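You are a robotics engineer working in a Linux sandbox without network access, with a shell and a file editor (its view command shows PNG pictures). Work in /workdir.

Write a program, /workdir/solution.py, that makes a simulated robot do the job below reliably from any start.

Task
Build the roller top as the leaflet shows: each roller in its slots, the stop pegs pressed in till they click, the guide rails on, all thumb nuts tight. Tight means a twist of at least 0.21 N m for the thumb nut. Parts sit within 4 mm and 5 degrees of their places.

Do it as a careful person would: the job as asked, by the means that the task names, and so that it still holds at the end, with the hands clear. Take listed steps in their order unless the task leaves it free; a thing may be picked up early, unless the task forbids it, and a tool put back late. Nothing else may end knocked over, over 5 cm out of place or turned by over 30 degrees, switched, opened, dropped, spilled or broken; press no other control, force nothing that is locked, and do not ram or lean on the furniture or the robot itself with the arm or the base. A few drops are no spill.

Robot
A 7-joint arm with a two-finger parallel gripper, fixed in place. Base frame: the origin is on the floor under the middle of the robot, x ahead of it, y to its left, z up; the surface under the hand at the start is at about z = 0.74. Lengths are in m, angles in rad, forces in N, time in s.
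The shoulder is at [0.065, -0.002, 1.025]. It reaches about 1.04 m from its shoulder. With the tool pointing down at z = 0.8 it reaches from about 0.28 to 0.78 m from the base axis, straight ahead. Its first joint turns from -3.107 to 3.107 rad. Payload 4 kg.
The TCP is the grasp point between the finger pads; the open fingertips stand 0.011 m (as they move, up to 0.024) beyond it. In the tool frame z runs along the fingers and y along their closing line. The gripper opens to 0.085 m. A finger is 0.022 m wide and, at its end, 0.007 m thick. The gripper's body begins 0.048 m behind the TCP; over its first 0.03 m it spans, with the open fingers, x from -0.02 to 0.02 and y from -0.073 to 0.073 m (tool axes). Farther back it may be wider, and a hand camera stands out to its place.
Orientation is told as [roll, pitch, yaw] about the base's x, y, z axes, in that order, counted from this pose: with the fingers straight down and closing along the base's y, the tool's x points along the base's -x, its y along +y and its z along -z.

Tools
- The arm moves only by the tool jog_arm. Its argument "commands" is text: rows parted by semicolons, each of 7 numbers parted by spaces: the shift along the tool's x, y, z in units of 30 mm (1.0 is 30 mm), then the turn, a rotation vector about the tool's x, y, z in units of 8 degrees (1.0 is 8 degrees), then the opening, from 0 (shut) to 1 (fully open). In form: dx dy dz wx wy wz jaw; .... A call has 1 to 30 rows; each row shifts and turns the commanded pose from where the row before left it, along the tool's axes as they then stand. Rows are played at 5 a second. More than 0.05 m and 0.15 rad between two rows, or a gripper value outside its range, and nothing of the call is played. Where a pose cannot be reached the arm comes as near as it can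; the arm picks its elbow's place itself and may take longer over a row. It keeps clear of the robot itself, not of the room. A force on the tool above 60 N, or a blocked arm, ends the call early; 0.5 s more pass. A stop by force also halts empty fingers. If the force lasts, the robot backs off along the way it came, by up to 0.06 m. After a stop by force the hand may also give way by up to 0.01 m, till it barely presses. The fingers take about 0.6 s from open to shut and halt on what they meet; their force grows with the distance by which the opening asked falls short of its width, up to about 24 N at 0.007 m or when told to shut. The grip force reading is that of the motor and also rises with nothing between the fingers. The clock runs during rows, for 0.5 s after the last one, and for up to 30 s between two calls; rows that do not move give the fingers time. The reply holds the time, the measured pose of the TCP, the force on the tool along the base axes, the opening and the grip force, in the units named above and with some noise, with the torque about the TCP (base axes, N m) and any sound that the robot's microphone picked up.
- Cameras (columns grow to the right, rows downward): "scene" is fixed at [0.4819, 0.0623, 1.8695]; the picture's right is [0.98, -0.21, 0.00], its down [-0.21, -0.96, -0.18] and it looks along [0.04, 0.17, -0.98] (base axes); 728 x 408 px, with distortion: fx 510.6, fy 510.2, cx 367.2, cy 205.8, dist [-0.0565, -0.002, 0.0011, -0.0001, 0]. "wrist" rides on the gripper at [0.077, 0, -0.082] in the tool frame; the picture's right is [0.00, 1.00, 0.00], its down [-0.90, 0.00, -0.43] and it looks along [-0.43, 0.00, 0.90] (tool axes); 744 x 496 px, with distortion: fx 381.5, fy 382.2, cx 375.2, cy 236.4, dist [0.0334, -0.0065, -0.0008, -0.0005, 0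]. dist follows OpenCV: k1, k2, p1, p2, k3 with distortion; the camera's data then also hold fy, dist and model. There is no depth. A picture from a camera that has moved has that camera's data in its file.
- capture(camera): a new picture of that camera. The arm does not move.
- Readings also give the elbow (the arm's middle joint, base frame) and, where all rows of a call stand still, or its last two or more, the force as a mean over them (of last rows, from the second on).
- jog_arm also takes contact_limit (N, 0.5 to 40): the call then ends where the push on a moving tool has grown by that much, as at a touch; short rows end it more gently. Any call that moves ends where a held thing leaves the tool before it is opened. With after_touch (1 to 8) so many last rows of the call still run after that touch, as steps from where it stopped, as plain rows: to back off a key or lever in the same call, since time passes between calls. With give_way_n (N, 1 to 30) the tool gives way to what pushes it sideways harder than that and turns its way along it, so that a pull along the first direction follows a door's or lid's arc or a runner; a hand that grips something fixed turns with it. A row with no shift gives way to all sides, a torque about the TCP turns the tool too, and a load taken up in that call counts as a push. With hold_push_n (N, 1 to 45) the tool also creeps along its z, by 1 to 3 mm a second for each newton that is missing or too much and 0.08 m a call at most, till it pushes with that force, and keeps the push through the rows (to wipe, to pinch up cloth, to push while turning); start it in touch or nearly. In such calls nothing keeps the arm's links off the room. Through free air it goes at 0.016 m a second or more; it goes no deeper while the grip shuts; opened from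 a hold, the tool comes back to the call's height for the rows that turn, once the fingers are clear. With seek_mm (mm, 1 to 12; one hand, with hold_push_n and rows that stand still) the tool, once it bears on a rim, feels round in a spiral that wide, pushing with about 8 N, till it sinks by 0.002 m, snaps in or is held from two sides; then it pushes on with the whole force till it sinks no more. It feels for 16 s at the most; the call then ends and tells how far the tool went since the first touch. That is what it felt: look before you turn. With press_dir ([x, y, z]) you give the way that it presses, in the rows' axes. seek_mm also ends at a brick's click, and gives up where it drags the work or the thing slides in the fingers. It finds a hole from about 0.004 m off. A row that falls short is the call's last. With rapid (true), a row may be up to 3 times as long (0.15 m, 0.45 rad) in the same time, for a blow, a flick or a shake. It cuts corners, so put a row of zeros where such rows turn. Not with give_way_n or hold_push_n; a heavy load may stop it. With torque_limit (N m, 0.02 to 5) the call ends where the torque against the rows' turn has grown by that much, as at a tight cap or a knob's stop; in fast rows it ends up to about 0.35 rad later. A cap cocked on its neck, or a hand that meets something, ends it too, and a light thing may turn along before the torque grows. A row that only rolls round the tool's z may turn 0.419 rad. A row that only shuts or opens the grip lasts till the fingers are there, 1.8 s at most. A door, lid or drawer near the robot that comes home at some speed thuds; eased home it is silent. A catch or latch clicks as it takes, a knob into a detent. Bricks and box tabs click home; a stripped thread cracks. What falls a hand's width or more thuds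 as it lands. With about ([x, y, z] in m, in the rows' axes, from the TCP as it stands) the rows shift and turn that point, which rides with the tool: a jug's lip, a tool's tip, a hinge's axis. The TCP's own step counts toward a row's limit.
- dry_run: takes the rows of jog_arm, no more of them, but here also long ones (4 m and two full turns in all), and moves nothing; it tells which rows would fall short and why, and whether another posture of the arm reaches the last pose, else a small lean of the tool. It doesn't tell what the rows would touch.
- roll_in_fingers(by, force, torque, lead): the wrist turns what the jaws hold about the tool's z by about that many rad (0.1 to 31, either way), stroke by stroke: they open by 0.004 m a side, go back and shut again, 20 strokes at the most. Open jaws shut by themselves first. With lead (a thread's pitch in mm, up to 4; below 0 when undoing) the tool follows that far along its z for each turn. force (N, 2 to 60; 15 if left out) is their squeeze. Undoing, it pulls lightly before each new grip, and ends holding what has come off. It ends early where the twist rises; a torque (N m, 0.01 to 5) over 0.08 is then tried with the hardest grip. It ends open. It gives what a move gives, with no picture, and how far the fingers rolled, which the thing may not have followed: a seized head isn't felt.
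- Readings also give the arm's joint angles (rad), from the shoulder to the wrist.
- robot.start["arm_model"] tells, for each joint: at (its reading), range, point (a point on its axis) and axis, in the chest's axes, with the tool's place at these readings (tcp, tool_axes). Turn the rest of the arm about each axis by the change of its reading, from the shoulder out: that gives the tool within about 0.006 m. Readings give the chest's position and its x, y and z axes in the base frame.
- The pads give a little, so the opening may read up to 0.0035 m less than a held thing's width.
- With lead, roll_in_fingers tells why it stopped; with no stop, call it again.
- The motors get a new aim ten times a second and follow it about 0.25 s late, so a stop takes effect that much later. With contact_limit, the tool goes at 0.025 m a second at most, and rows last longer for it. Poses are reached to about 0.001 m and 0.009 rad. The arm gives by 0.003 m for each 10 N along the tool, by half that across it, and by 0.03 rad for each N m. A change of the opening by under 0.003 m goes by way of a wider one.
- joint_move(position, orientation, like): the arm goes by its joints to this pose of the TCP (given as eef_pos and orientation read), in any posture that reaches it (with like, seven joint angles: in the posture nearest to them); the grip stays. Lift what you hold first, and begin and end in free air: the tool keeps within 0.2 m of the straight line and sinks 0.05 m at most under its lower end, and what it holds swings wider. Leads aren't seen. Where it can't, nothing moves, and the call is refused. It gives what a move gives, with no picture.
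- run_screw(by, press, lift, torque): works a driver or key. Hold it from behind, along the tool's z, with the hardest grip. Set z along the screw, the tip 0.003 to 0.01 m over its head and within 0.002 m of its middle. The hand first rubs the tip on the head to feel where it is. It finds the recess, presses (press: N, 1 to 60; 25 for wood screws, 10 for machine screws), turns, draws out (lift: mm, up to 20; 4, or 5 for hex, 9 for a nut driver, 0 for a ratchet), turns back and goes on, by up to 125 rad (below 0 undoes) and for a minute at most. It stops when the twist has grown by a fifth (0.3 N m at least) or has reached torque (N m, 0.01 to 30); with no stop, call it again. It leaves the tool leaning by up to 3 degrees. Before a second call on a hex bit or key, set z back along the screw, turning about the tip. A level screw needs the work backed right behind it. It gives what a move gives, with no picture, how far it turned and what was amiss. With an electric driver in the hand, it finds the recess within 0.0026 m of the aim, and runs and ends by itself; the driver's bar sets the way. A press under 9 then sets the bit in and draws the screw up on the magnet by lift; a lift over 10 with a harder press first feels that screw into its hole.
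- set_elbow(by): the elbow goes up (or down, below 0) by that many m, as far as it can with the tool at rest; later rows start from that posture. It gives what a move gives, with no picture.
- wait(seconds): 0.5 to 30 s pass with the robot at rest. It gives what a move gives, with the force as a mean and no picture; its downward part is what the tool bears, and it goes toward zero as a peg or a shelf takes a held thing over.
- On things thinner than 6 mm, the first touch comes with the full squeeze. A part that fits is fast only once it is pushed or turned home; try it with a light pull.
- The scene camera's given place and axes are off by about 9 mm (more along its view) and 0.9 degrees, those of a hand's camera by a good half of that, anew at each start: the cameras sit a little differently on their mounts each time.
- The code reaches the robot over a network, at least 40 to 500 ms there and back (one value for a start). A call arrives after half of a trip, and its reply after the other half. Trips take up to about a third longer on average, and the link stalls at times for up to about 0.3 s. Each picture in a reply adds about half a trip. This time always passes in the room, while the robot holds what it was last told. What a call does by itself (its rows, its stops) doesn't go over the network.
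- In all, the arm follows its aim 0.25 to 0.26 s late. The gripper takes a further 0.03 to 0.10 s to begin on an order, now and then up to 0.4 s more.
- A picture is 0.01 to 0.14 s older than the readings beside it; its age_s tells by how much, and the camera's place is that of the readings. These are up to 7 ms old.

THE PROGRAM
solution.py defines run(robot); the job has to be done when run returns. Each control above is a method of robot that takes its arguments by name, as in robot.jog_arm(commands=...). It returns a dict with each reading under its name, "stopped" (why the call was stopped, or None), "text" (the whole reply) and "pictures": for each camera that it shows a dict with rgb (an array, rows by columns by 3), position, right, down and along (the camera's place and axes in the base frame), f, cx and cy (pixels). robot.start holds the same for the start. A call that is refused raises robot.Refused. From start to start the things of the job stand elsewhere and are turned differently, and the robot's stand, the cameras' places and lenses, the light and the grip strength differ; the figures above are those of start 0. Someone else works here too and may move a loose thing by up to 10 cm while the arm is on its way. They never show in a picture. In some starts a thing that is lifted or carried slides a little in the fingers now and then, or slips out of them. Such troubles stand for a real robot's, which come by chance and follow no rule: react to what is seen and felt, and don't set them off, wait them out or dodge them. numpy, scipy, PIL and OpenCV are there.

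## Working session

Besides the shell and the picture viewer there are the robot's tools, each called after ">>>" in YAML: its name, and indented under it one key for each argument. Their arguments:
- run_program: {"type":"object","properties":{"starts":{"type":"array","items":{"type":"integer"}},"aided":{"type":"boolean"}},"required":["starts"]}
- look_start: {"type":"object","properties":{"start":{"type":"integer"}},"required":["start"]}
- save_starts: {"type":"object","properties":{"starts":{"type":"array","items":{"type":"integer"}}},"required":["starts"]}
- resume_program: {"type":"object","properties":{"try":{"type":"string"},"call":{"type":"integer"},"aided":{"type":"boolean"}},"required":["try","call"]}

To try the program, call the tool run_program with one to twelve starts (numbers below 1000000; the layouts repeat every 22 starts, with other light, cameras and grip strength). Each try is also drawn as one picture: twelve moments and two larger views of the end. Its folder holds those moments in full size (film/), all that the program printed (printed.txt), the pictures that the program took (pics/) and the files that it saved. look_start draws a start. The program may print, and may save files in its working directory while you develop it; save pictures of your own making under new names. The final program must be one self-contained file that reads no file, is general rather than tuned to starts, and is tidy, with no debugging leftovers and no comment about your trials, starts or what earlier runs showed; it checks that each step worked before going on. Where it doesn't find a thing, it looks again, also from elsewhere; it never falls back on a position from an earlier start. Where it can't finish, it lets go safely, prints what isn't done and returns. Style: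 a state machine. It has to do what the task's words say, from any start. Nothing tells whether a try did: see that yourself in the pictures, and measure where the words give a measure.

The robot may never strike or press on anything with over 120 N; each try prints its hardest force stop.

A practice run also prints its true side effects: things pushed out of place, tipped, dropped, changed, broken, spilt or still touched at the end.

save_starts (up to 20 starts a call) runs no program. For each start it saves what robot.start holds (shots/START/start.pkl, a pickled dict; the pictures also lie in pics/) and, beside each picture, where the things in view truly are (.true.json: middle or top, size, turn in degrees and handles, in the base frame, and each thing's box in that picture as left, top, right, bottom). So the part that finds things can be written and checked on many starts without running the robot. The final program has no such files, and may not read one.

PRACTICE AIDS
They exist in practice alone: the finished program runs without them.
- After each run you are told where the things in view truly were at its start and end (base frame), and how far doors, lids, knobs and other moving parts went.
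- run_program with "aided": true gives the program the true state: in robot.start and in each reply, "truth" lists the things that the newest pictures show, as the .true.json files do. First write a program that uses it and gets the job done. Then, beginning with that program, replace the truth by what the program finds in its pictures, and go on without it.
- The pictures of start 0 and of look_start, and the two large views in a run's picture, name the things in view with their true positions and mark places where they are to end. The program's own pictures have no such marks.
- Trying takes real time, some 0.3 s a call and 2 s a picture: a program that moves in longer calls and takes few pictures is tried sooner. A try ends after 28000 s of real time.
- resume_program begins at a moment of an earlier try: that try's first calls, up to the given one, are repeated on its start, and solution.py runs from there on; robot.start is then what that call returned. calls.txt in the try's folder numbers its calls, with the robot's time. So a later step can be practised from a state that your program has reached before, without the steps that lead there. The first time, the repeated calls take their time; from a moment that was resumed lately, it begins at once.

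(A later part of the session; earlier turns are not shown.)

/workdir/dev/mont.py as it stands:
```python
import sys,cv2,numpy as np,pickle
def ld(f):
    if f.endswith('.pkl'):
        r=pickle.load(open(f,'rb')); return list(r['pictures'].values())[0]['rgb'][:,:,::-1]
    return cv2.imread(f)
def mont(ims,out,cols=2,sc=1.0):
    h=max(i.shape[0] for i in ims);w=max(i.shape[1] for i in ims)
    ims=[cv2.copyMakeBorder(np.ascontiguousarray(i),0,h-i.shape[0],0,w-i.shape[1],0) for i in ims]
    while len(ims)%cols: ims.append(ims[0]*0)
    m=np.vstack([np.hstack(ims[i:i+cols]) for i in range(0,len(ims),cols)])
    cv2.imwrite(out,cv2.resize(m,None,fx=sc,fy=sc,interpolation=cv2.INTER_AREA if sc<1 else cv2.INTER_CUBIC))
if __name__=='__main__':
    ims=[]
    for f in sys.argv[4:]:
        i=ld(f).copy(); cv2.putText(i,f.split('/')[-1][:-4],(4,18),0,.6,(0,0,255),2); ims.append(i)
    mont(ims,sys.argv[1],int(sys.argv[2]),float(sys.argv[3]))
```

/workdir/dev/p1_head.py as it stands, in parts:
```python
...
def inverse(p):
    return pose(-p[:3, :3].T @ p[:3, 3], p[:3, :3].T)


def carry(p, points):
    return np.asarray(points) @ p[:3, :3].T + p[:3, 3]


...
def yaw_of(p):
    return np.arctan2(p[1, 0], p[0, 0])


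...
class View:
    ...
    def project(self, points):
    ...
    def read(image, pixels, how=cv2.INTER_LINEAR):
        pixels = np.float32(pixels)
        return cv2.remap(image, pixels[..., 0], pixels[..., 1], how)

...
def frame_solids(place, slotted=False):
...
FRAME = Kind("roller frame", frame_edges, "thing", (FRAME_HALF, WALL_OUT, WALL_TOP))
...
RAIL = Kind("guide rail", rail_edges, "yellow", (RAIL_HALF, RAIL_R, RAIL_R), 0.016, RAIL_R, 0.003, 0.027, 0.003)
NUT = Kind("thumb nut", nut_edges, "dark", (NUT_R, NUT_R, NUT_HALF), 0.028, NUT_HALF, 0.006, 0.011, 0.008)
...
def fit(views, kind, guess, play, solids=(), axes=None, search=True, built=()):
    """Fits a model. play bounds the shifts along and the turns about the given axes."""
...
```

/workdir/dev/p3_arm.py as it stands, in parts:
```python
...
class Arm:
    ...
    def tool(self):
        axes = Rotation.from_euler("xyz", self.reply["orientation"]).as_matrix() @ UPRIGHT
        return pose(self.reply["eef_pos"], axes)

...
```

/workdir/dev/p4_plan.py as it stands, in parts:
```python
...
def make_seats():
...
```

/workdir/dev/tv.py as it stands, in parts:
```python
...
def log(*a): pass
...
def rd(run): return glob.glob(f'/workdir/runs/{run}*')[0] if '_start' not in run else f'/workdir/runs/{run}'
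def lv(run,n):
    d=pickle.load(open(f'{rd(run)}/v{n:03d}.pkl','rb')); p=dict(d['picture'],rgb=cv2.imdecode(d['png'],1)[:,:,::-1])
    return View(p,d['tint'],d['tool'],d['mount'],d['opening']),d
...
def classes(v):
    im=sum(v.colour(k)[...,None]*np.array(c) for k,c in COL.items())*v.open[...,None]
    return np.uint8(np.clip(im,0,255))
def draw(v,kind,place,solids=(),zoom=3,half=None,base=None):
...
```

```bash
cd /workdir && sed -n '/YAW0/,$p' runs/014_start0/log.txt | cut -c1-520;  sed -n '/YAW0/,$p' runs/014_start7/log.txt | cut -c1-520 | grep -v picture
```

```text
 317.2 YAW0 ((38.00 0.798))
 317.2 .199] | ft_force: [0.2, -0.9, -0.2] | mean force: [0.0, -0.08, 0.0] | wrist_torque: [0.0, -0.02, 0.02] | opening: 0.0415 | grasp_force: 0.0 | joint angles: [0.347, 1.292, -0.283, 0.354, 0.283, 1.309, 0.487] | elbow: [0.4434, 0.1321, 1.1392] | chest position: [0.0, -0.0, 1.0247] | chest axes: [[1.0, 0.0, 0.0], [0.0, 1.0, 0.0], [0.0, 0.0, 1.0]] | fingers rolled: 0.035 | strokes: 2 | stopped: the twist at the wrist rose to the torque asked for
 330.5       .  [0.7794 0.2962 0.8211] e [0.3 0.3 -0.7 18.10 5.90 -100.50] F [0 -0.1 0] T [0 -0.02 0.02] o 0.0415 0  the twist at the wrist rose to the torque asked for
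 330.5 picture 22
 330.5 YAW 0.15 ((32.00 0.798))
 330.5 .323] | ft_force: [-0.2, -0.1, 0.3] | mean force: [0.23, 0.14, 0.04] | wrist_torque: [0.01, -0.01, 0.02] | opening: 0.0415 | grasp_force: 0.1 | joint angles: [0.354, 1.306, -0.265, 0.318, 0.265, 1.335, 0.375] | elbow: [0.4425, 0.136, 1.136] | chest position: [0.0, -0.0, 1.0247] | chest axes: [[1.0, 0.0, 0.0], [0.0, 1.0, 0.0], [0.0, 0.0, 1.0]] | fingers rolled: 0.017 | strokes: 2 | stopped: the twist at the wrist rose to the torque asked for
 343.4       .  [0.7798 0.2961 0.8217] e [0.4 -0.1 0.6 18.90 15.10 -119.90] F [0.2 0.1 0] T [0.01 -0.01 0.02] o 0.0415 0.1  the twist at the wrist rose to the torque asked for
 343.4 picture 23
 343.4 YAW 0.2 ((24.00 0.798))
 343.4 -2.376] | ft_force: [0.4, 0.9, 0.0] | mean force: [0.09, -0.07, 0.05] | wrist_torque: [0.05, 0.05, -0.01] | opening: 0.0415 | grasp_force: 0.1 | joint angles: [0.353, 1.307, -0.26, 0.312, 0.253, 1.34, 0.33] | elbow: [0.4439, 0.1347, 1.1384] | chest position: [0.0, -0.0, 1.0247] | chest axes: [[1.0, 0.0, 0.0], [0.0, 1.0, 0.0], [0.0, 0.0, 1.0]] | fingers rolled: 0.017 | strokes: 2 | stopped: the twist at the wrist rose to the torque asked for
 355.9       .  [0.7797 0.296 0.8217] e [-0.1 -0.1 0 15.30 8.40 -50.00] F [0.1 -0.1 0] T [0.05 0.05 -0.01] o 0.0415 0.1  the twist at the wrist rose to the torque asked for
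 355.9 picture 24
 355.9 YAW 0.25 ((22.00 0.798))
 355.9 7] | ft_force: [-0.1, 0.3, 0.5] | mean force: [0.07, 0.09, -0.13] | wrist_torque: [0.01, 0.02, -0.02] | opening: 0.0415 | grasp_force: 0.1 | joint angles: [0.367, 1.278, -0.154, 0.368, 0.157, 1.302, -0.511] | elbow: [0.4375, 0.1382, 1.1488] | chest position: [0.0, -0.0, 1.0247] | chest axes: [[1.0, 0.0, 0.0], [0.0, 1.0, 0.0], [0.0, 0.0, 1.0]] | fingers rolled: 1.204 | strokes: 2 | stopped: the twist at the wrist rose to the torque asked for
 374.8       .  [0.7771 0.2964 0.8217] e [-2.60 0.4 0 144.00 57.80 -831.50] F [0.1 0.1 -0.1] T [0.01 0.02 -0.02] o 0.0415 0.1  the twist at the wrist rose to the torque asked for
 374.8 picture 25
 374.8 YAW 0.3 ((18.00 0.798))
 374.8 2.997] | ft_force: [-0.2, 0.7, 0.3] | mean force: [0.41, -0.12, -0.21] | wrist_torque: [0.0, 0.0, 0.0] | opening: 0.0415 | grasp_force: 0.0 | joint angles: [0.374, 1.293, -0.143, 0.332, 0.15, 1.333, -0.559] | elbow: [0.4376, 0.1422, 1.1407] | chest position: [0.0, -0.0, 1.0247] | chest axes: [[1.0, 0.0, 0.0], [0.0, 1.0, 0.0], [0.0, 0.0, 1.0]] | fingers rolled: 0.035 | strokes: 2 | stopped: the twist at the wrist rose to the torque asked for
 387.3       .  [0.7769 0.2966 0.8221] e [-0.2 0.2 0.4 2.90 7.70 -49.70] F [0.4 -0.1 -0.2] T [0 0 0] o 0.0415 0  the twist at the wrist rose to the torque asked for
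 387.3 picture 26
 387.3 YAW 0.3 ((18.00 0.798))
 387.3 tation: [-0.026, 0.177, -2.899] | ft_force: [0.2, 0.7, 1.9] | mean force: [0.86, -0.25, 2.19] | wrist_torque: [0.02, 0.01, 0.01] | opening: 0.0001 | grasp_force: 14.0 | joint angles: [0.492, 1.36, 1.152, 0.232, -1.138, 1.504, -0.037] | elbow: [0.4258, 0.1844, 1.1066] | chest position: [0.0, -0.0, 1.0247] | chest axes: [[1.0, 0.0, 0.0], [0.0, 1.0, 0.0], [0.0, 0.0, 1.0]] | fingers rolled: 2.391 | strokes: 5 | stopped: the grip shut on nothing
 448.2       .  [0.7791 0.2976 0.8323] e [2.20 1.00 10.20 -63.80 -14.20 376.00] F [0.9 -0.2 2.20] T [0.02 0.01 0.01] o 0.0001 14.00  the grip shut on nothing
 448.2 picture 27
 448.2 YAW 0.4 ((16.00 0.798))
 448.2 [-0.026, 0.177, -2.899] | ft_force: [0.5, 0.5, 1.4] | mean force: [0.03, 0.18, 0.36] | wrist_torque: [0.01, 0.03, 0.02] | opening: 0.0001 | grasp_force: 14.0 | joint angles: [0.492, 1.36, 1.152, 0.232, -1.138, 1.504, -0.037] | elbow: [0.4258, 0.1844, 1.1066] | chest position: [0.0, -0.0, 1.0247] | chest axes: [[1.0, 0.0, 0.0], [0.0, 1.0, 0.0], [0.0, 0.0, 1.0]] | fingers rolled: 0.0 | strokes: 0 | stopped: the jaws are shut, and hold nothing
 451.2       .  [0.7791 0.2976 0.8324] e [0 0 0.1 0 0 0] F [0 0.2 0.4] T [0.01 0.03 0.02] o 0.0001 14.00  the jaws are shut, and hold nothing
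 451.2 picture 28
 451.2 YAW 0.6 ((16.00 0.798))
 453.4       .  [0.7791 0.2975 0.8323] e [0 -0.1 -0.1 0 0 0] F [-0.2 -0 0.1] T [0.01 0.03 0] o 0.0379 0.1  
 454.9       .  [0.7727 0.2949 0.8672] e [-0.6 -0.3 0.4 0 -0 -1.00] F [-0.4 -0.5 0.4] T [-0.03 -0.01 0.04] o 0.0379 0.1  
 456.5       .  [0.748 0.2845 0.9396] e [-0.2 -0.3 -0.4 -0 0 0.2] F [-0.8 0 -0.3] T [0.02 -0.01 0.02] o 0.0379 0  
 266.8 YAW0 ((-141.00 0.798))
 266.8 8] | ft_force: [0.8, 0.0, 0.1] | mean force: [-0.01, 0.13, -0.19] | wrist_torque: [0.04, 0.03, 0.06] | opening: 0.0414 | grasp_force: 0.0 | joint angles: [0.236, 0.953, -0.36, 1.164, 0.335, 1.077, -0.579] | elbow: [0.3929, 0.0729, 1.2715] | chest position: [0.0002, 0.0, 1.0249] | chest axes: [[1.0, 0.0, 0.0], [0.0, 1.0, 0.0], [0.0, 0.0, 1.0]] | fingers rolled: 0.035 | strokes: 2 | stopped: the twist at the wrist rose to the torque asked for
 279.5       .  [0.6195 0.2387 0.815] e [0 -0.3 -1.10 -0 0 -69.00] F [-0 0.1 -0.2] T [0.04 0.03 0.06] o 0.0414 0  the twist at the wrist rose to the torque asked for
 279.5 YAW 0.15 ((-146.00 0.798))
 279.5 92] | ft_force: [1.1, 0.3, 0.1] | mean force: [-0.05, 0.13, 0.04] | wrist_torque: [0.0, 0.03, 0.05] | opening: 0.0414 | grasp_force: 0.1 | joint angles: [0.269, 0.942, -0.286, 1.166, 0.269, 1.065, -0.792] | elbow: [0.3915, 0.0891, 1.2736] | chest position: [0.0002, 0.0, 1.0249] | chest axes: [[1.0, 0.0, 0.0], [0.0, 1.0, 0.0], [0.0, 0.0, 1.0]] | fingers rolled: 0.192 | strokes: 2 | stopped: the twist at the wrist rose to the torque asked for
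 292.1       .  [0.6192 0.2391 0.8147] e [-0.3 0.4 -0.3 0 -0 -255.20] F [-0 0.1 0] T [0 0.03 0.05] o 0.0414 0.1  the twist at the wrist rose to the torque asked for
 292.1 YAW 0.2 ((-162.00 0.798))
 292.1  | ft_force: [-0.2, 0.6, 0.0] | mean force: [-0.12, 0.12, 0.03] | wrist_torque: [0.02, 0.02, -0.01] | opening: 0.0414 | grasp_force: 0.0 | joint angles: [0.276, 0.941, -0.274, 1.166, 0.255, 1.063, -0.813] | elbow: [0.3883, 0.0889, 1.2736] | chest position: [0.0002, 0.0, 1.0249] | chest axes: [[1.0, 0.0, 0.0], [0.0, 1.0, 0.0], [0.0, 0.0, 1.0]] | fingers rolled: 0.017 | strokes: 2 | stopped: the twist at the wrist rose to the torque asked for
 303.7       .  [0.6191 0.2392 0.8145] e [-0.1 0.1 -0.2 -0 0 -28.00] F [-0.1 0.1 0] T [0.02 0.02 -0.01] o 0.0414 0  the twist at the wrist rose to the torque asked for
 303.7 YAW 0.25 ((-165.00 0.798))
 303.7  | ft_force: [0.5, 0.7, 0.3] | mean force: [-0.16, -0.08, 0.03] | wrist_torque: [-0.03, 0.0, -0.01] | opening: 0.0414 | grasp_force: 0.1 | joint angles: [0.286, 0.937, -0.253, 1.169, 0.239, 1.059, -0.846] | elbow: [0.3848, 0.0901, 1.2764] | chest position: [0.0002, 0.0, 1.0249] | chest axes: [[1.0, 0.0, 0.0], [0.0, 1.0, 0.0], [0.0, 0.0, 1.0]] | fingers rolled: 0.017 | strokes: 2 | stopped: the twist at the wrist rose to the torque asked for
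 315.9       .  [0.6186 0.2395 0.8144] e [-0.5 0.3 -0.1 -0.5 -1.90 -40.00] F [-0.2 -0.1 0] T [-0.03 0 -0.01] o 0.0414 0.1  the twist at the wrist rose to the torque asked for
 315.9 YAW 0.3 ((-167.00 0.798))
 315.9 t_force: [0.0, -0.5, 0.6] | mean force: [0.03, -0.22, -0.08] | wrist_torque: [-0.02, 0.01, -0.03] | opening: 0.0414 | grasp_force: 0.1 | joint angles: [0.295, 0.935, -0.236, 1.169, 0.222, 1.058, -0.878] | elbow: [0.3874, 0.0914, 1.2763] | chest position: [0.0002, 0.0, 1.0249] | chest axes: [[1.0, 0.0, 0.0], [0.0, 1.0, 0.0], [0.0, 0.0, 1.0]] | fingers rolled: 0.017 | strokes: 2 | stopped: the twist at the wrist rose to the torque asked for
 328.1       .  [0.6183 0.2397 0.8144] e [-0.3 0.2 0 0.6 1.90 -44.00] F [0 -0.2 -0.1] T [-0.02 0.01 -0.03] o 0.0414 0.1  the twist at the wrist rose to the torque asked for
 328.1 YAW 0.3 ((-170.00 0.798))
 328.1 ft_force: [-0.3, -1.0, 0.3] | mean force: [0.04, -0.14, -0.06] | wrist_torque: [0.02, 0.01, 0.01] | opening: 0.0414 | grasp_force: 0.0 | joint angles: [0.305, 0.934, -0.209, 1.168, 0.195, 1.058, -0.939] | elbow: [0.3828, 0.0963, 1.2733] | chest position: [0.0002, 0.0, 1.0249] | chest axes: [[1.0, 0.0, 0.0], [0.0, 1.0, 0.0], [0.0, 0.0, 1.0]] | fingers rolled: 0.017 | strokes: 2 | stopped: the twist at the wrist rose to the torque asked for
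 340.2       .  [0.6184 0.2398 0.8143] e [0.1 0.1 -0.1 0.4 0.9 -76.00] F [0 -0.1 -0.1] T [0.02 0.01 0.01] o 0.0414 0  the twist at the wrist rose to the torque asked for
 340.2 YAW 0.4 ((-172.00 0.798))
 340.2 _force: [0.0, -0.7, -0.2] | mean force: [-0.01, 0.02, 0.03] | wrist_torque: [0.02, 0.03, 0.0] | opening: 0.0414 | grasp_force: 0.1 | joint angles: [0.396, 0.925, -0.007, 1.162, 0.01, 1.054, -1.332] | elbow: [0.3723, 0.126, 1.2805] | chest position: [0.0002, 0.0, 1.0249] | chest axes: [[1.0, 0.0, 0.0], [0.0, 1.0, 0.0], [0.0, 0.0, 1.0]] | fingers rolled: 2.443 | strokes: 4 | stopped: it turns too hard, or the strokes slip, at about 0.53 N m
 369.3       .  [0.6212 0.238 0.8137] e [2.80 -1.80 -0.6 0 0 -515.00] F [-0 0 0] T [0.02 0.03 0] o 0.0414 0.1  it turns too hard, or the strokes slip, at about 0.53 N m
 369.3 YAW 0.6 ((-178.00 0.798))
 371.0       .  [0.6212 0.238 0.8137] e [0 0 0 0 0 0] F [0.2 0.3 -0] T [0 0.01 0.03] o 0.0383 0  
 372.3       .  [0.6212 0.2377 0.8491] e [0.1 -0.4 0.4 1.20 -1.60 0] F [0.3 -0.5 -0.2] T [-0.01 -0.02 -0.01] o 0.0383 0  
 373.8       .  [0.6214 0.2386 0.9419] e [0.3 0.6 1.90 0.9 -1.20 0] F [0.3 1.00 0.7] T [0.01 -0.01 0] o 0.0383 0.1  
```

```bash
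cd /workdir && for s in 1 2 45; do echo "## $s"; sed -n '/YAW0/,$p' runs/014_start$s/log.txt | grep -E "torque_limit|YAW" | cut -c1-250; done; grep -B3 -A8 "left the tool" runs/014_start1/log.txt | cut -c1-230 | head -50
```

```text
## 1
 691.6 YAW0 ((-65.00 0.798))
 698.5       . {'torque_limit': 0.15} [0.4243 -0.5903 0.8156] e [-0.1 -0.3 -0.2 -1.50 6.20 1338.90] F [0.4 0.2 -1.00] T [0.06 -0.08 -0.12] o 0.0275 27.00  stopped in row 4: the torque grew by the amount asked; the commanded pose is now the measured o
 698.5 YAW 0.15 False 0.2607 ((-80.00 0.798))
 702.9       . {'torque_limit': 0.2} [0.4239 -0.5902 0.8153] e [-0.4 0.1 -0.3 5.70 2.10 1524.30] F [1.20 0.4 -0.6] T [-0.16 0.06 -0.12] o 0.0275 27.10  stopped in row 2: the torque grew by the amount asked; the commanded pose is now the measured one
 702.9 YAW 0.2 False 0.07531 ((-85.00 0.798))
 707.4       . {'torque_limit': 0.25} [0.424 -0.5899 0.8151] e [0.1 0.3 -0.2 3.80 2.10 1535.70] F [-0.3 1.20 0.6] T [-0.13 0.08 -0.1] o 0.0275 27.10  stopped in row 3: the torque grew by the amount asked; the commanded pose is now the measured one
 707.4 YAW 0.25 False 0.06466 ((-88.00 0.798))
 711.5       . {'torque_limit': 0.3} [0.4242 -0.5899 0.8153] e [0.2 0 0.2 3.90 -0.4 1519.30] F [0.7 -1.00 0] T [-0.05 0.06 -0.27] o 0.0276 26.60  stopped in row 3: the torque grew by the amount asked; the commanded pose is now the measured one
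 711.5 YAW 0.3 False 0.08091 ((-91.00 0.798))
 715.7       . {'torque_limit': 0.3} [0.424 -0.5899 0.8152] e [-0.2 0 -0.1 3.50 -1.90 1502.10] F [0.6 0.1 0.5] T [0.17 -0.05 -0.22] o 0.0274 27.00  stopped in row 3: the torque grew by the amount asked; the commanded pose is now the measured one
 715.7 YAW 0.3 False 0.09767 ((-90.00 0.798))
 722.9       . {'torque_limit': 0.4} [0.4241 -0.5896 0.8149] e [0.1 0.3 -0.3 -3.10 -5.00 1013.30] F [0.1 0.1 0.4] T [0.03 0 -0.21] o 0.0278 27.20  stopped in row 9: the torque grew by the amount asked; the commanded pose is now the measured one
 722.9 YAW 0.4 False 0.587 ((-100.00 0.798))
 733.9       . {'torque_limit': 0.6} [0.4247 -0.5889 0.8139] e [0.6 0.7 -1.00 4.40 -0.3 13.00] F [2.70 1.90 -0.8] T [0.08 0.17 0.19] o 0.0282 26.60  
 733.9 YAW 0.6 True 1.59 ((-102.00 0.798))
## 2
 271.1 YAW0 ((91.00 0.798))
 276.5       . {'torque_limit': 0.15} [0.7068 0.1763 0.8165] e [-0.6 -0.4 0.4 -1.00 0.9 1431.10] F [-1.20 0.5 1.50] T [-0.14 0.03 -0.02] o 0.0273 37.80  stopped in row 3: the torque grew by the amount asked; the commanded pose is now the measured one
 276.5 YAW 0.15 False 0.1685 ((81.00 0.798))
 280.9       . {'torque_limit': 0.2} [0.707 0.1766 0.8172] e [0.2 0.3 0.7 6.80 -2.50 1373.50] F [0.6 0.7 0.1] T [0.01 0.01 -0.21] o 0.0279 37.80  stopped in row 4: the torque grew by the amount asked; the commanded pose is now the measured one
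 280.9 YAW 0.2 False 0.2269 ((69.00 0.798))
 285.1       . {'torque_limit': 0.25} [0.7072 0.1769 0.8171] e [0.2 0.3 -0.1 2.10 -3.50 1457.10] F [0 -0.7 -0.5] T [0.12 0.19 -0.27] o 0.0276 37.60  stopped in row 3: the torque grew by the amount asked; the commanded pose is now the measured one
 285.1 YAW 0.25 False 0.1432 ((70.00 0.798))
 289.4       . {'torque_limit': 0.3} [0.7069 0.176 0.8174] e [-0.3 -0.9 0.3 3.20 -8.30 1422.80] F [0.2 0.5 -0.5] T [-0.02 -0.03 -0.26] o 0.0275 37.50  stopped in row 3: the torque grew by the amount asked; the commanded pose is now the measured one
 289.4 YAW 0.3 False 0.176 ((70.00 0.798))
 293.4       . {'torque_limit': 0.3} [0.7071 0.176 0.818] e [0.2 0 0.6 -1.50 -5.20 1465.00] F [0.6 -1.10 1.10] T [0.09 0.1 -0.19] o 0.0276 37.60  stopped in row 3: the torque grew by the amount asked; the commanded pose is now the measured one
 293.4 YAW 0.3 False 0.135 ((71.00 0.798))
 298.6       . {'torque_limit': 0.4} [0.7069 0.1763 0.8175] e [-0.2 0.3 -0.5 -0.3 -8.30 1302.00] F [-0.1 -0.4 0.2] T [0 0.02 -0.35] o 0.0277 37.60  stopped in row 5: the torque grew by the amount asked; the commanded pose is now the measured one
 298.6 YAW 0.4 False 0.2985 ((65.00 0.798))
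 308.6       . {'torque_limit': 0.6} [0.7061 0.1774 0.817] e [-0.8 1.10 -0.5 2.90 3.70 12.30] F [-0.3 3.40 -0.1] T [-0.11 0.07 0.29] o 0.0281 37.30  
 308.6 YAW 0.6 True 1.59 ((59.00 0.798))
## 45
 295.7 YAW0 ((61.00 0.798))
 301.8       . {'torque_limit': 0.15} [0.4276 -0.5911 0.8164] e [0.1 -0.2 0.1 -1.50 2.90 1461.80] F [0.8 -0.1 0.5] T [0.15 -0.06 -0.13] o 0.0275 29.20  stopped in row 3: the torque grew by the amount asked; the commanded pose is now the measured one
 301.8 YAW 0.15 False 0.1382 ((53.00 0.798))
 307.0       . {'torque_limit': 0.2} [0.4276 -0.5908 0.8164] e [0 0.3 0 1.00 5.10 1471.80] F [0.1 0.8 0.7] T [-0.13 0.03 -0.07] o 0.0277 28.40  stopped in row 3: the torque grew by the amount asked; the commanded pose is now the measured one
 307.0 YAW 0.2 False 0.1284 ((46.00 0.798))
 312.5       . {'torque_limit': 0.25} [0.4274 -0.5908 0.8164] e [-0.2 0 0 2.90 3.80 1546.60] F [0.8 -0.3 -0.1] T [0.04 0.01 -0.19] o 0.0276 28.30  stopped in row 3: the torque grew by the amount asked; the commanded pose is now the measured one
 312.5 YAW 0.25 False 0.05314 ((45.00 0.798))
 317.7       . {'torque_limit': 0.3} [0.4273 -0.5908 0.8165] e [-0.1 0 0.1 2.00 1.00 1473.90] F [0.6 -0.8 0.9] T [0.1 0.01 -0.15] o 0.0276 28.30  stopped in row 3: the torque grew by the amount asked; the commanded pose is now the measured one
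 317.7 YAW 0.3 False 0.126 ((42.00 0.798))
 322.8       . {'torque_limit': 0.3} [0.4271 -0.5907 0.8166] e [-0.2 0.1 0.1 1.00 -1.90 1460.00] F [-0.9 1.30 1.10] T [-0.1 0.05 -0.14] o 0.0278 29.20  stopped in row 3: the torque grew by the amount asked; the commanded pose is now the measured one
 322.8 YAW 0.3 False 0.1399 ((43.00 0.798))
 335.1       . {'torque_limit': 0.4} [0.4278 -0.5906 0.8166] e [0.7 0.1 0 -3.10 -4.20 13.10] F [2.70 -0.2 0.3] T [0.04 -0.02 0.26] o 0.0279 28.80  
 335.1 YAW 0.4 True 1.59 ((32.00 0.798))
 347.1       . {'torque_limit': 0.6} [0.4278 -0.5907 0.8163] e [0.7 0 -0.3 -4.80 -2.70 10.40] F [0.6 -0.8 -0.2] T [0.05 0.09 0.22] o 0.028 28.50  
 347.1 YAW 0.6 True 1.60 ((30.00 0.798))
 420.1 frame 0.4739 109 [-1.29 -0.5422 -0 0 -0 -2.53]
 420.1 frame 0.4115 93 [-1.70 -0.0415 -0 -0 -0 -7.39]
 420.1 == FIND_FRAME (thumb nut the front left stud)
 426.2       .  [0.4348 -0.4161 1.11] e [0.8 0.8 -0.2 -3.00 -2.70 2.00] F [0.1 -0.4 -0.4] T [0.03 0.01 -0.02] o 0 13.80 thud stopped in row 24: the held thing left the tool; the commanded pose is now the measured one
 426.2 TROUBLE the arm was stopped: stopped in row 24: the held thing left the tool; the commanded pose is now the measured one
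 426.2 == RECOVER (thumb nut the front left stud)
 427.9       .  [0.4248 -0.4047 1.15] e [0 0.3 0 0 0 0] F [-0.1 -0.3 -0.6] T [-0.02 -0.01 0] o 0 14.00  
 427.9 == SURVEY None
 432.1       .  [0.6129 -0.078 1.11] e [-1.70 -0.1 0.5 -2.10 -1.70 3.20] F [0 0.2 -0.1] T [-0.01 0.01 0.03] o 0.0852 0  
 432.1 picture 59
 436.6       .  [0.4337 -0.417 1.11] e [-0.3 -0.1 -0.4 2.20 2.00 -0] F [-0.3 -0.2 0.3] T [-0.01 -0.01 -0.03] o 0.0852 0  
 436.6 picture 60
 441.0       .  [0.0783 -0.557 1.11] e [0.8 2.80 -0.4 0.9 1.90 -0.8] F [-0.2 0.2 0.1] T [0.02 0.03 -0.01] o 0.0852 0  
```

```bash
cd /workdir && cat > dev/t9.py <<'E'
exec(open('/workdir/dev/tv.py').read().split("if __name__")[0])
ims=[]
v,d=lv('014_start22',5)
r=fit([v],FRAME,d['frame'],(0.014,0.014,0.01,0.015,0.015,0.03)); print(r.support,r.found)
ims.append(draw(v,FRAME,r.place,zoom=1))
v,d=lv('014_start22',4)
r=fit([v],FRAME,d['frame'],(0.014,0.014,0.01,0.015,0.015,0.03)); print(r.support,r.found)
ims.append(draw(v,FRAME,r.place,zoom=1))
for n in (19,26):
    v,d=lv('014_start1',n)
    r=fit([v],FRAME,d['frame'],(0.002,0.002,0,0,0,0.006),search=False); print(r.support,r.found)
    ims.append(draw(v,FRAME,r.place,zoom=1))
mont(ims,'/workdir/dev/v/a.png',2,1)
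E
python3 dev/t9.py
```

```text
0.4009433962264151 85
0.819047619047619 172
0.6294820717131474 158
0.5856573705179283 147
```

View /workdir/dev/v/a.png

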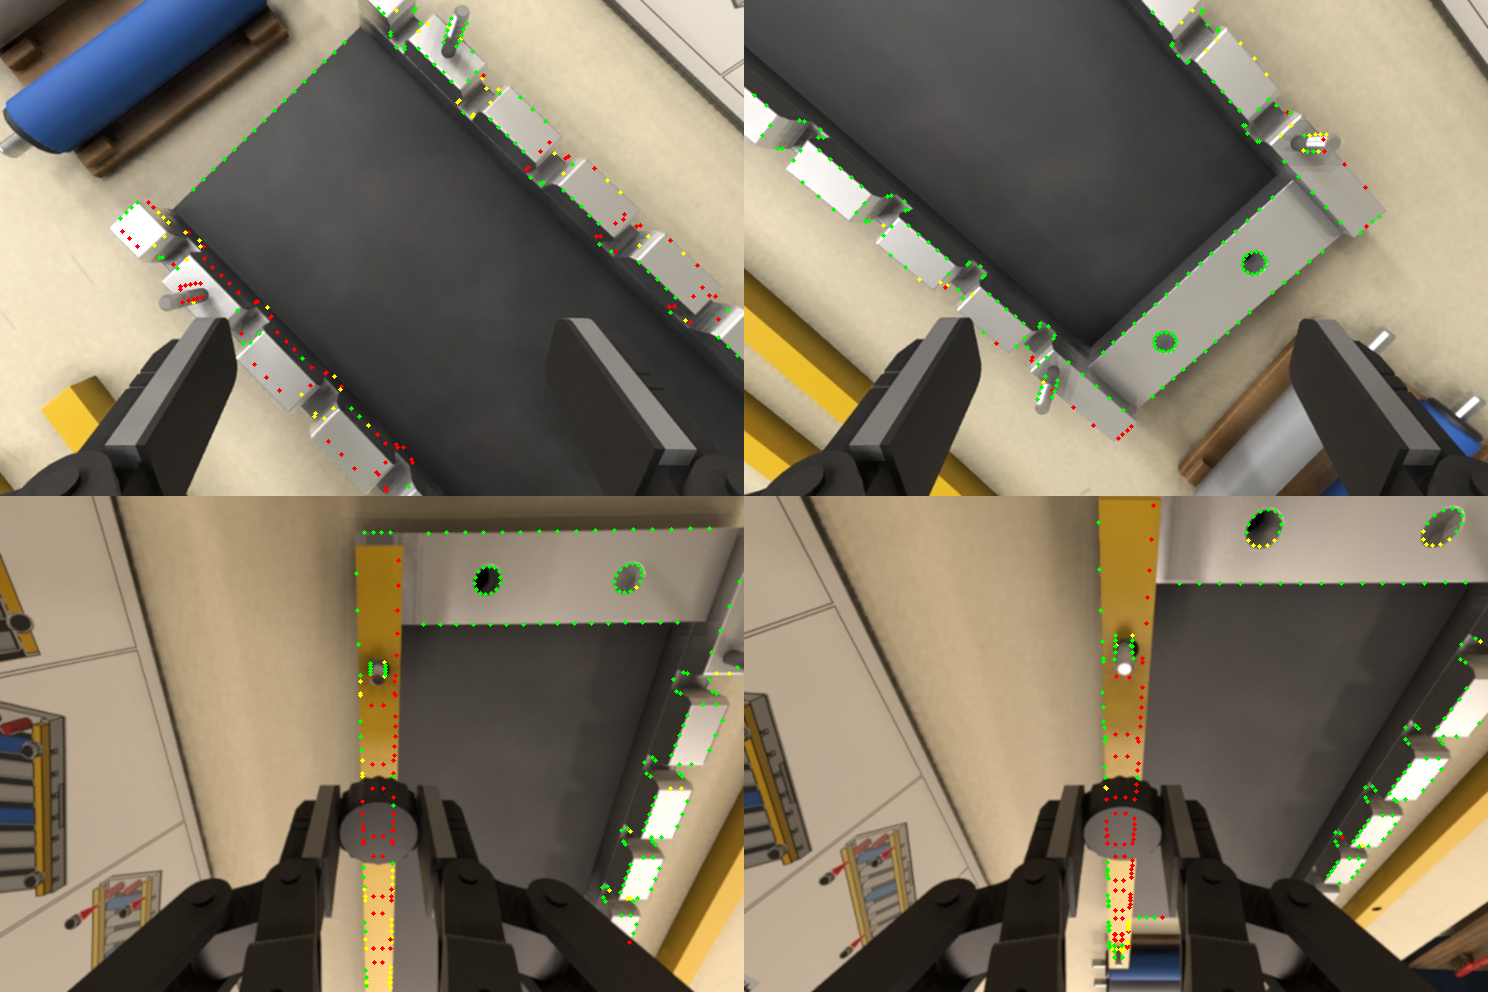

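```bash
cd /workdir && grep -E "held True|seat " runs/014_start1/log.txt | cut -c1-170 | awk 'NR<9 || NR>24'; cat > dev/t9.py <<'E'
exec(open('/workdir/dev/tv.py').read().split("if __name__")[0])
import re
ims=[]
for run in ('014_start0','014_start1','014_start2','014_start7','014_start45','012_start7'):
    L=open(rd(run)+'/log.txt').read()
    m=re.search(r'ALIGN \(thumb nut.*?picture (\d+)',L,re.S)
    if not m: continue
    v,d=lv(run,int(m.group(1)))
    ims.append(draw(v,NUT,v.tool@d['held'],zoom=4,half=60))
mont(ims,'/workdir/dev/v/a.png',3,1)
E
python3 dev/t9.py
```

```text
  64.9 held True 0.9412 64 [-0.0636 0.139 -0.1414 0.1017 5.81 5.28] (true-est [0.1 -0.1 -0.3] -132.00 0)
  74.3 held True 0.9701 65 [-0.0108 0.1235 -0.0447 0.0483 2.45 -2.33] (true-est [0.2 -0.5 0.1] -132.00 0)
  94.0 held True 0.9545 63 [-0.2973 0.1593 -0.1101 0.099 19.69 -2.79] (true-est [-0.1 0.1 -3.30] -132.00 2)
 109.2 held True 0.9104 61 [0.4568 -0.1162 0.2758 -0.0602 -17.90 1.81] (true-est [1.00 0.7 1.40] -132.00 3)
 129.7 seat the left wall 0.604 180 [0.2516 -0.8839 -5.47 25.09 -22.81 3.38]
 146.9 held True 0.6216 23 [-0.3398 0.3261 0.2393 0.0091 2.00 0.0002] (true-est [0.1 0.2 -0.1] 57.00 0)
 162.3 held True 0.8529 29 [2.29 0.1827 -2.61 1.11 138.87 0.0587] (true-est [1.80 0.6 -2.10] 61.00 1)
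 180.2 held True 0.7647 26 [-0.4863 0.0656 0.1048 -0.0671 9.65 0.0299] (true-est [1.90 0.7 -2.30] 62.00 6)
 394.7 held True 0.7 21 [6.78 0.727 -12.26 -1.29 154.86 -0.9101] (true-est [8.40 7.30 -8.10] 63.00 3)
 407.4 held True 0.7857 22 [0.1291 0.0739 -0.1872 -0.544 -1.53 0.5935] (true-est [9.70 8.40 -6.30] 63.00 6)
 420.1 held True 0.7857 22 [0.1768 0.0328 -0.1723 -0.5545 -0.2126 0.5998] (true-est [9.50 8.90 -6.60] 63.00 6)
 466.7 held True 0.8529 29 [1.89 0.5172 -3.75 0.3196 167.93 0.4352] (true-est [2.50 2.00 -3.70] -85.00 1)
 482.6 held True 0.7353 25 [-0.4975 0.1232 0.1796 0.1114 13.16 -0.0426] (true-est [2.70 1.60 -2.80] -86.00 7)
 498.3 held True 0.6176 21 [-0.5741 0.086 0.2916 -0.0226 7.21 0.0114] (true-est [2.40 1.20 -1.50] -85.00 1)
 510.5 held True 0.6286 22 [-0.1752 -0.1312 0.2783 -0.0925 6.08 0.0412] (true-est [1.50 1.10 -1.80] -84.00 1)
 522.8 held True 0.6286 22 [-0.1887 -0.0936 0.2328 0.1167 5.28 -0.0512] (true-est [1.80 1.00 -1.70] -84.00 2)
 535.2 held True 0.6 21 [-0.115 -0.1898 0.1472 -0.1246 2.86 0.0574] (true-est [1.90 1.10 -1.40] -85.00 2)
 547.6 held True 0.6765 23 [-0.2686 0.0523 0.0916 -0.0854 1.46 0.0395] (true-est [0.4 0.1 -1.00] -77.00 2)
 559.9 held True 0.6176 21 [-0.0944 0.0712 0.0669 0.0425 1.76 -0.0195] (true-est [0.5 0.7 -1.40] -77.00 2)
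 572.5 held True 0.5882 20 [0.0283 0.0852 -0.0113 0.247 -0.0364 -0.1148] (true-est [1.40 0.7 -1.00] -77.00 2)
 585.0 held True 0.5294 18 [-0.731 -0.0587 -0.356 0.2444 -4.76 -0.1133] (true-est [0.4 -0.4 0.2] -74.00 2)
```

View /workdir/dev/v/a.png

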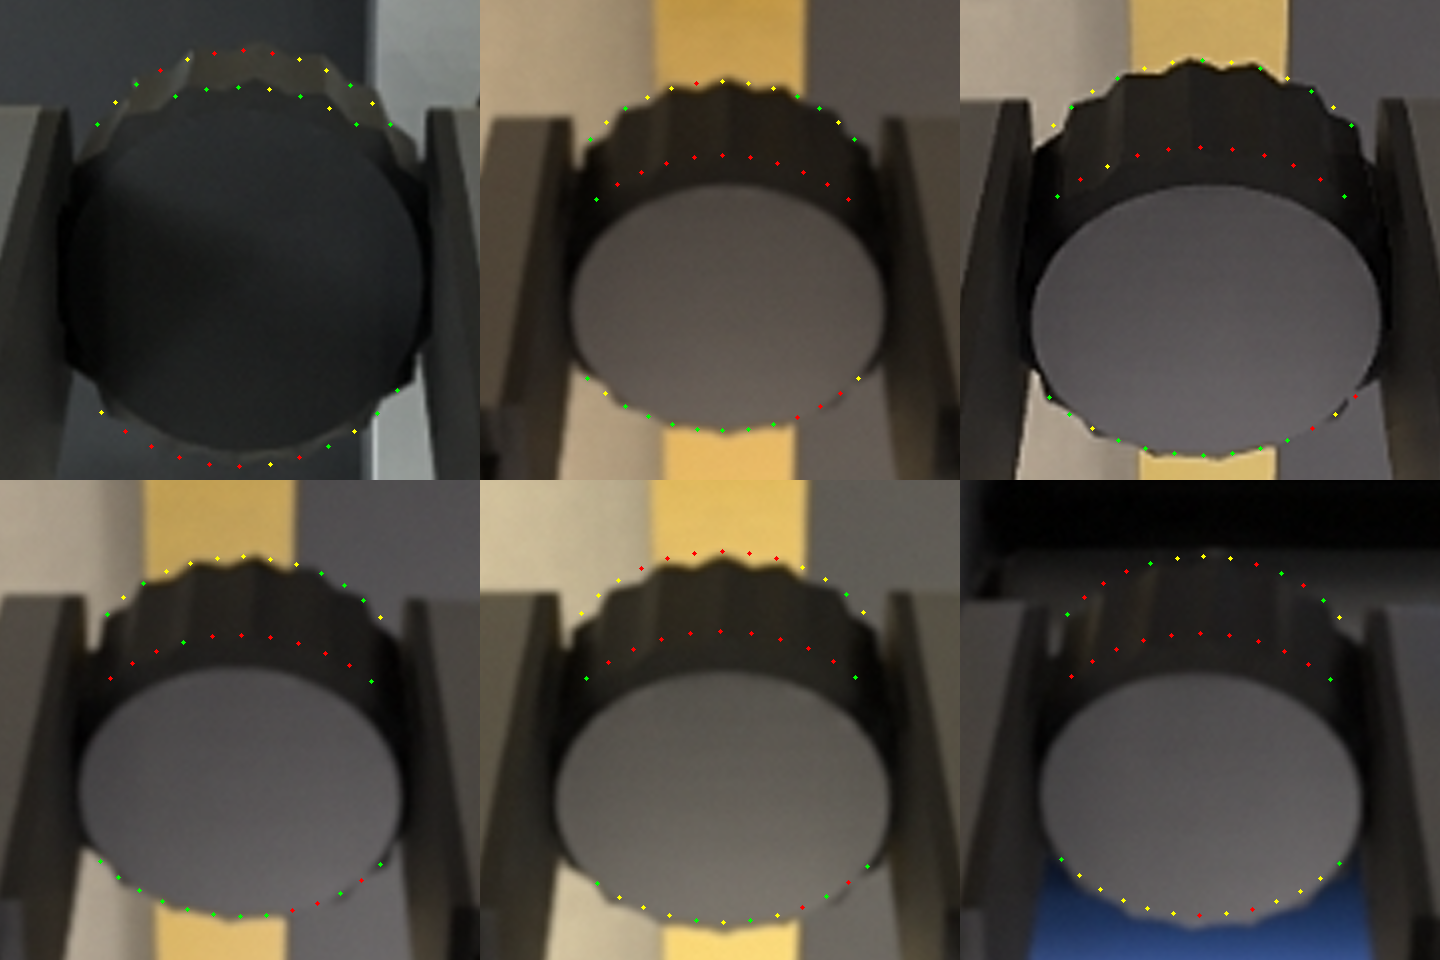

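```bash
cd /workdir && grep -B12 "seat the left" runs/014_start1/log.txt | grep -E "picture|frame|seat"; grep "seat the" runs/014*/log.txt; cat > dev/t9.py <<'E'
exec(open('/workdir/dev/tv.py').read().split("if __name__")[0])
import re
# radial profile of the top disc
for run in ('014_start1','014_start2','014_start7','014_start45','012_start7'):
    L=open(rd(run)+'/log.txt').read()
    m=re.search(r'ALIGN \(thumb nut.*?picture (\d+)',L,re.S)
    v,d=lv(run,int(m.group(1)))
    P=v.tool@d['held']
    ang=np.linspace(0,2*np.pi,72,endpoint=False); rs=np.linspace(.010,.0155,56)
    pts=np.stack([np.cos(ang)[:,None]*rs,np.sin(ang)[:,None]*rs,np.full((72,56),.0085)],-1)
    g=v.read(v.rgb,v.project(carry(P,pts)),cv2.INTER_CUBIC).mean(2)
    dg=np.abs(g[:,2:]-g[:,:-2]); r=rs[1:-1][dg.argmax(1)]*1e3
    print(run,r[::3].round(1), carry(inverse(P),v.eye))
ims=[]
for n in (15,16):
    v,d=lv('014_start1',n); T=d['frame']@[s for s in make_seats() if s.kind is RAIL][0].local
    ims+=[draw(v,RAIL,T,frame_solids(d['frame']),zoom=1),classes(v)]
mont(ims,'/workdir/dev/v/a.png',2,1)
E
python3 dev/t9.py
```

```text
 126.5 picture 15
 129.7 picture 16
 129.7 frame 0.6796 369 [0.3057 0.2417 0 0 -0 2.13]
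 129.7 seat the left wall 0.604 180 [0.2516 -0.8839 -5.47 25.09 -22.81 3.38]
runs/014_start0/log.txt: 148.0 seat the left wall 0.9634 237 [0.8391 -0.3658 0.1154 7.44 9.48 1.07]
runs/014_start1/log.txt: 129.7 seat the left wall 0.604 180 [0.2516 -0.8839 -5.47 25.09 -22.81 3.38]
runs/014_start2/log.txt: 137.3 seat the left wall 0.9297 238 [-1.08 0.4865 -1.10 -4.91 -4.72 -3.43]
runs/014_start45/log.txt: 148.7 seat the left wall 0.8514 235 [-0.6716 -0.6672 -1.38 2.67 -2.45 2.67]
runs/014_start7/log.txt: 132.3 seat the left wall 0.6448 187 [0.5817 -0.1896 -0.9461 13.80 12.98 2.95]
014_start1 [12.  12.  11.8 12.  12.1 12.3 12.3 12.5 14.7 13.3 12.9 13.4 13.4 13.4 13.5 13.3 15.4 13.3 13.1 13.  12.9 12.6 12.2 12.1] [ 0.08 -0.    0.11]
014_start2 [11.8 11.6 11.7 11.6 11.8 12.  12.2 12.5 13.5 13.  13.2 13.6 13.1 13.1 12.9 12.9 15.2 12.9 12.8 12.7 12.6 12.4 12.2 11.9] [ 0.08 -0.    0.09]
014_start7 [11.8 12.1 12.2 12.2 12.6 12.7 12.7 12.9 15.  13.9 13.3 13.2 13.6 13.5 13.6 12.8 15.2 12.8 12.5 12.5 12.3 12.  11.9 11.8] [ 0.08 -0.    0.1 ]
014_start45 [11.3 11.4 11.5 11.8 11.9 12.3 12.6 13.  13.9 13.7 13.8 14.1 14.1 13.7 13.7 13.4 13.4 12.9 12.7 12.3 11.9 11.9 11.5 11.4] [ 0.08 -0.    0.1 ]
012_start7 [11.  11.3 11.7 11.7 11.9 12.3 12.6 12.9 13.1 13.9 13.8 14.1 14.4 14.4 14.  14.  13.5 13.2 12.7 12.3 11.8 11.5 11.5 11.4] [ 0.08 -0.    0.1 ]
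```

View /workdir/dev/v/a.png

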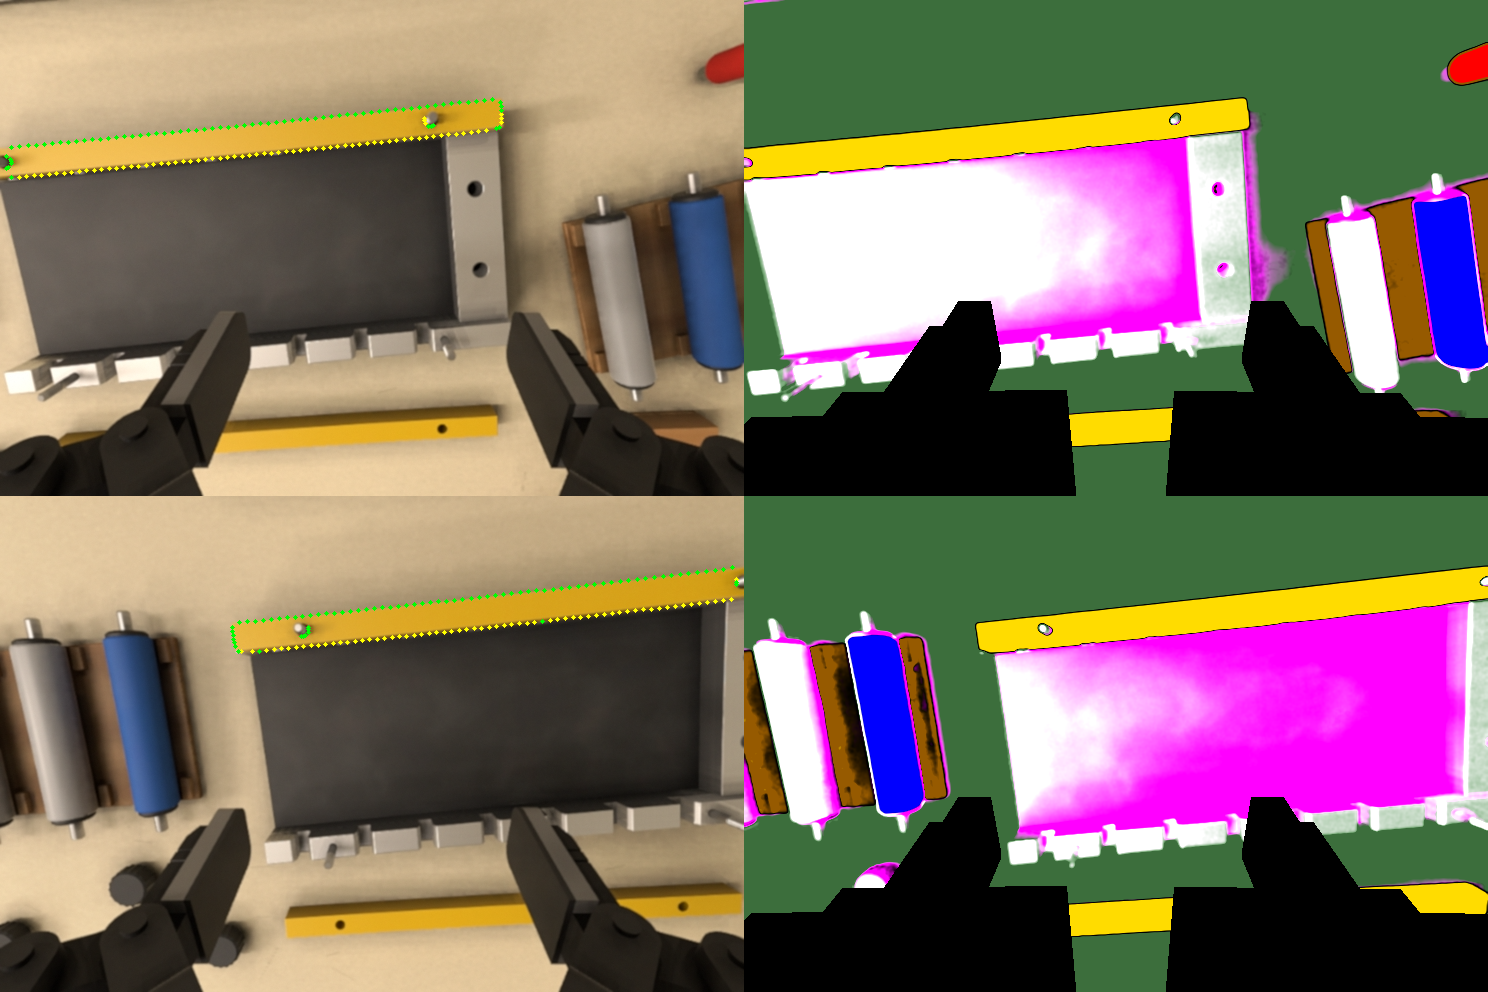

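```bash
cd /workdir && cat > dev/t9.py <<'E'
exec(open('/workdir/dev/tv.py').read().split("if __name__")[0])
import re
ims=[]
for run in ('014_start1','014_start7','014_start0'):
    L=open(rd(run)+'/log.txt').read()
    n=int(re.search(r'INSPECT.*?picture (\d+)',L,re.S).group(1))
    for k in (n,n+1):
        v,d=lv(run,k); T=d['frame']@[s for s in make_seats() if s.kind is RAIL][0].local
        im=draw(v,RAIL,T,frame_solids(d['frame']),zoom=6); c=np.int32(v.project(carry(T,(0,0,0)))*6)
        im=cv2.copyMakeBorder(im,400,400,400,400,0)
        ims.append(im[c[1]+200:c[1]+600,c[0]+150:c[0]+650])
        print(run,k,[ (t['centre'],t['yaw']) for t in d['truth'] if t['name']=='roller frame'], d['frame'][:3,3]*1e3, np.degrees(yaw_of(d['frame'])), carry(inverse(T),v.eye))
mont(ims,'/workdir/dev/v/a.png',3,1)
E
python3 dev/t9.py
```

```text
014_start1 15 [([0.461, -0.448, 0.77], -132.0)] [ 460.89 -447.62  740.  ] -132.46943378395258 [ 0.09 -0.03  0.24]
014_start1 16 [([0.461, -0.448, 0.77], -132.0)] [ 460.89 -447.62  740.  ] -132.46943378395258 [-0.09 -0.03  0.24]
014_start7 15 [([0.48, 0.283, 0.77], -47.0)] [480.39 282.84 740.  ] -46.77451045582852 [ 0.1  -0.03  0.24]
014_start7 16 [([0.48, 0.283, 0.77], -47.0)] [480.39 282.84 740.  ] -46.77451045582852 [-0.08 -0.03  0.24]
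014_start0 15 [([0.637, 0.32, 0.77], -38.0)] [636.49 319.78 740.  ] -38.134043858295364 [-0.07 -0.04  0.23]
014_start0 16 [([0.637, 0.32, 0.77], -38.0)] [636.49 319.78 740.  ] -38.134043858295364 [ 0.11 -0.05  0.22]
```

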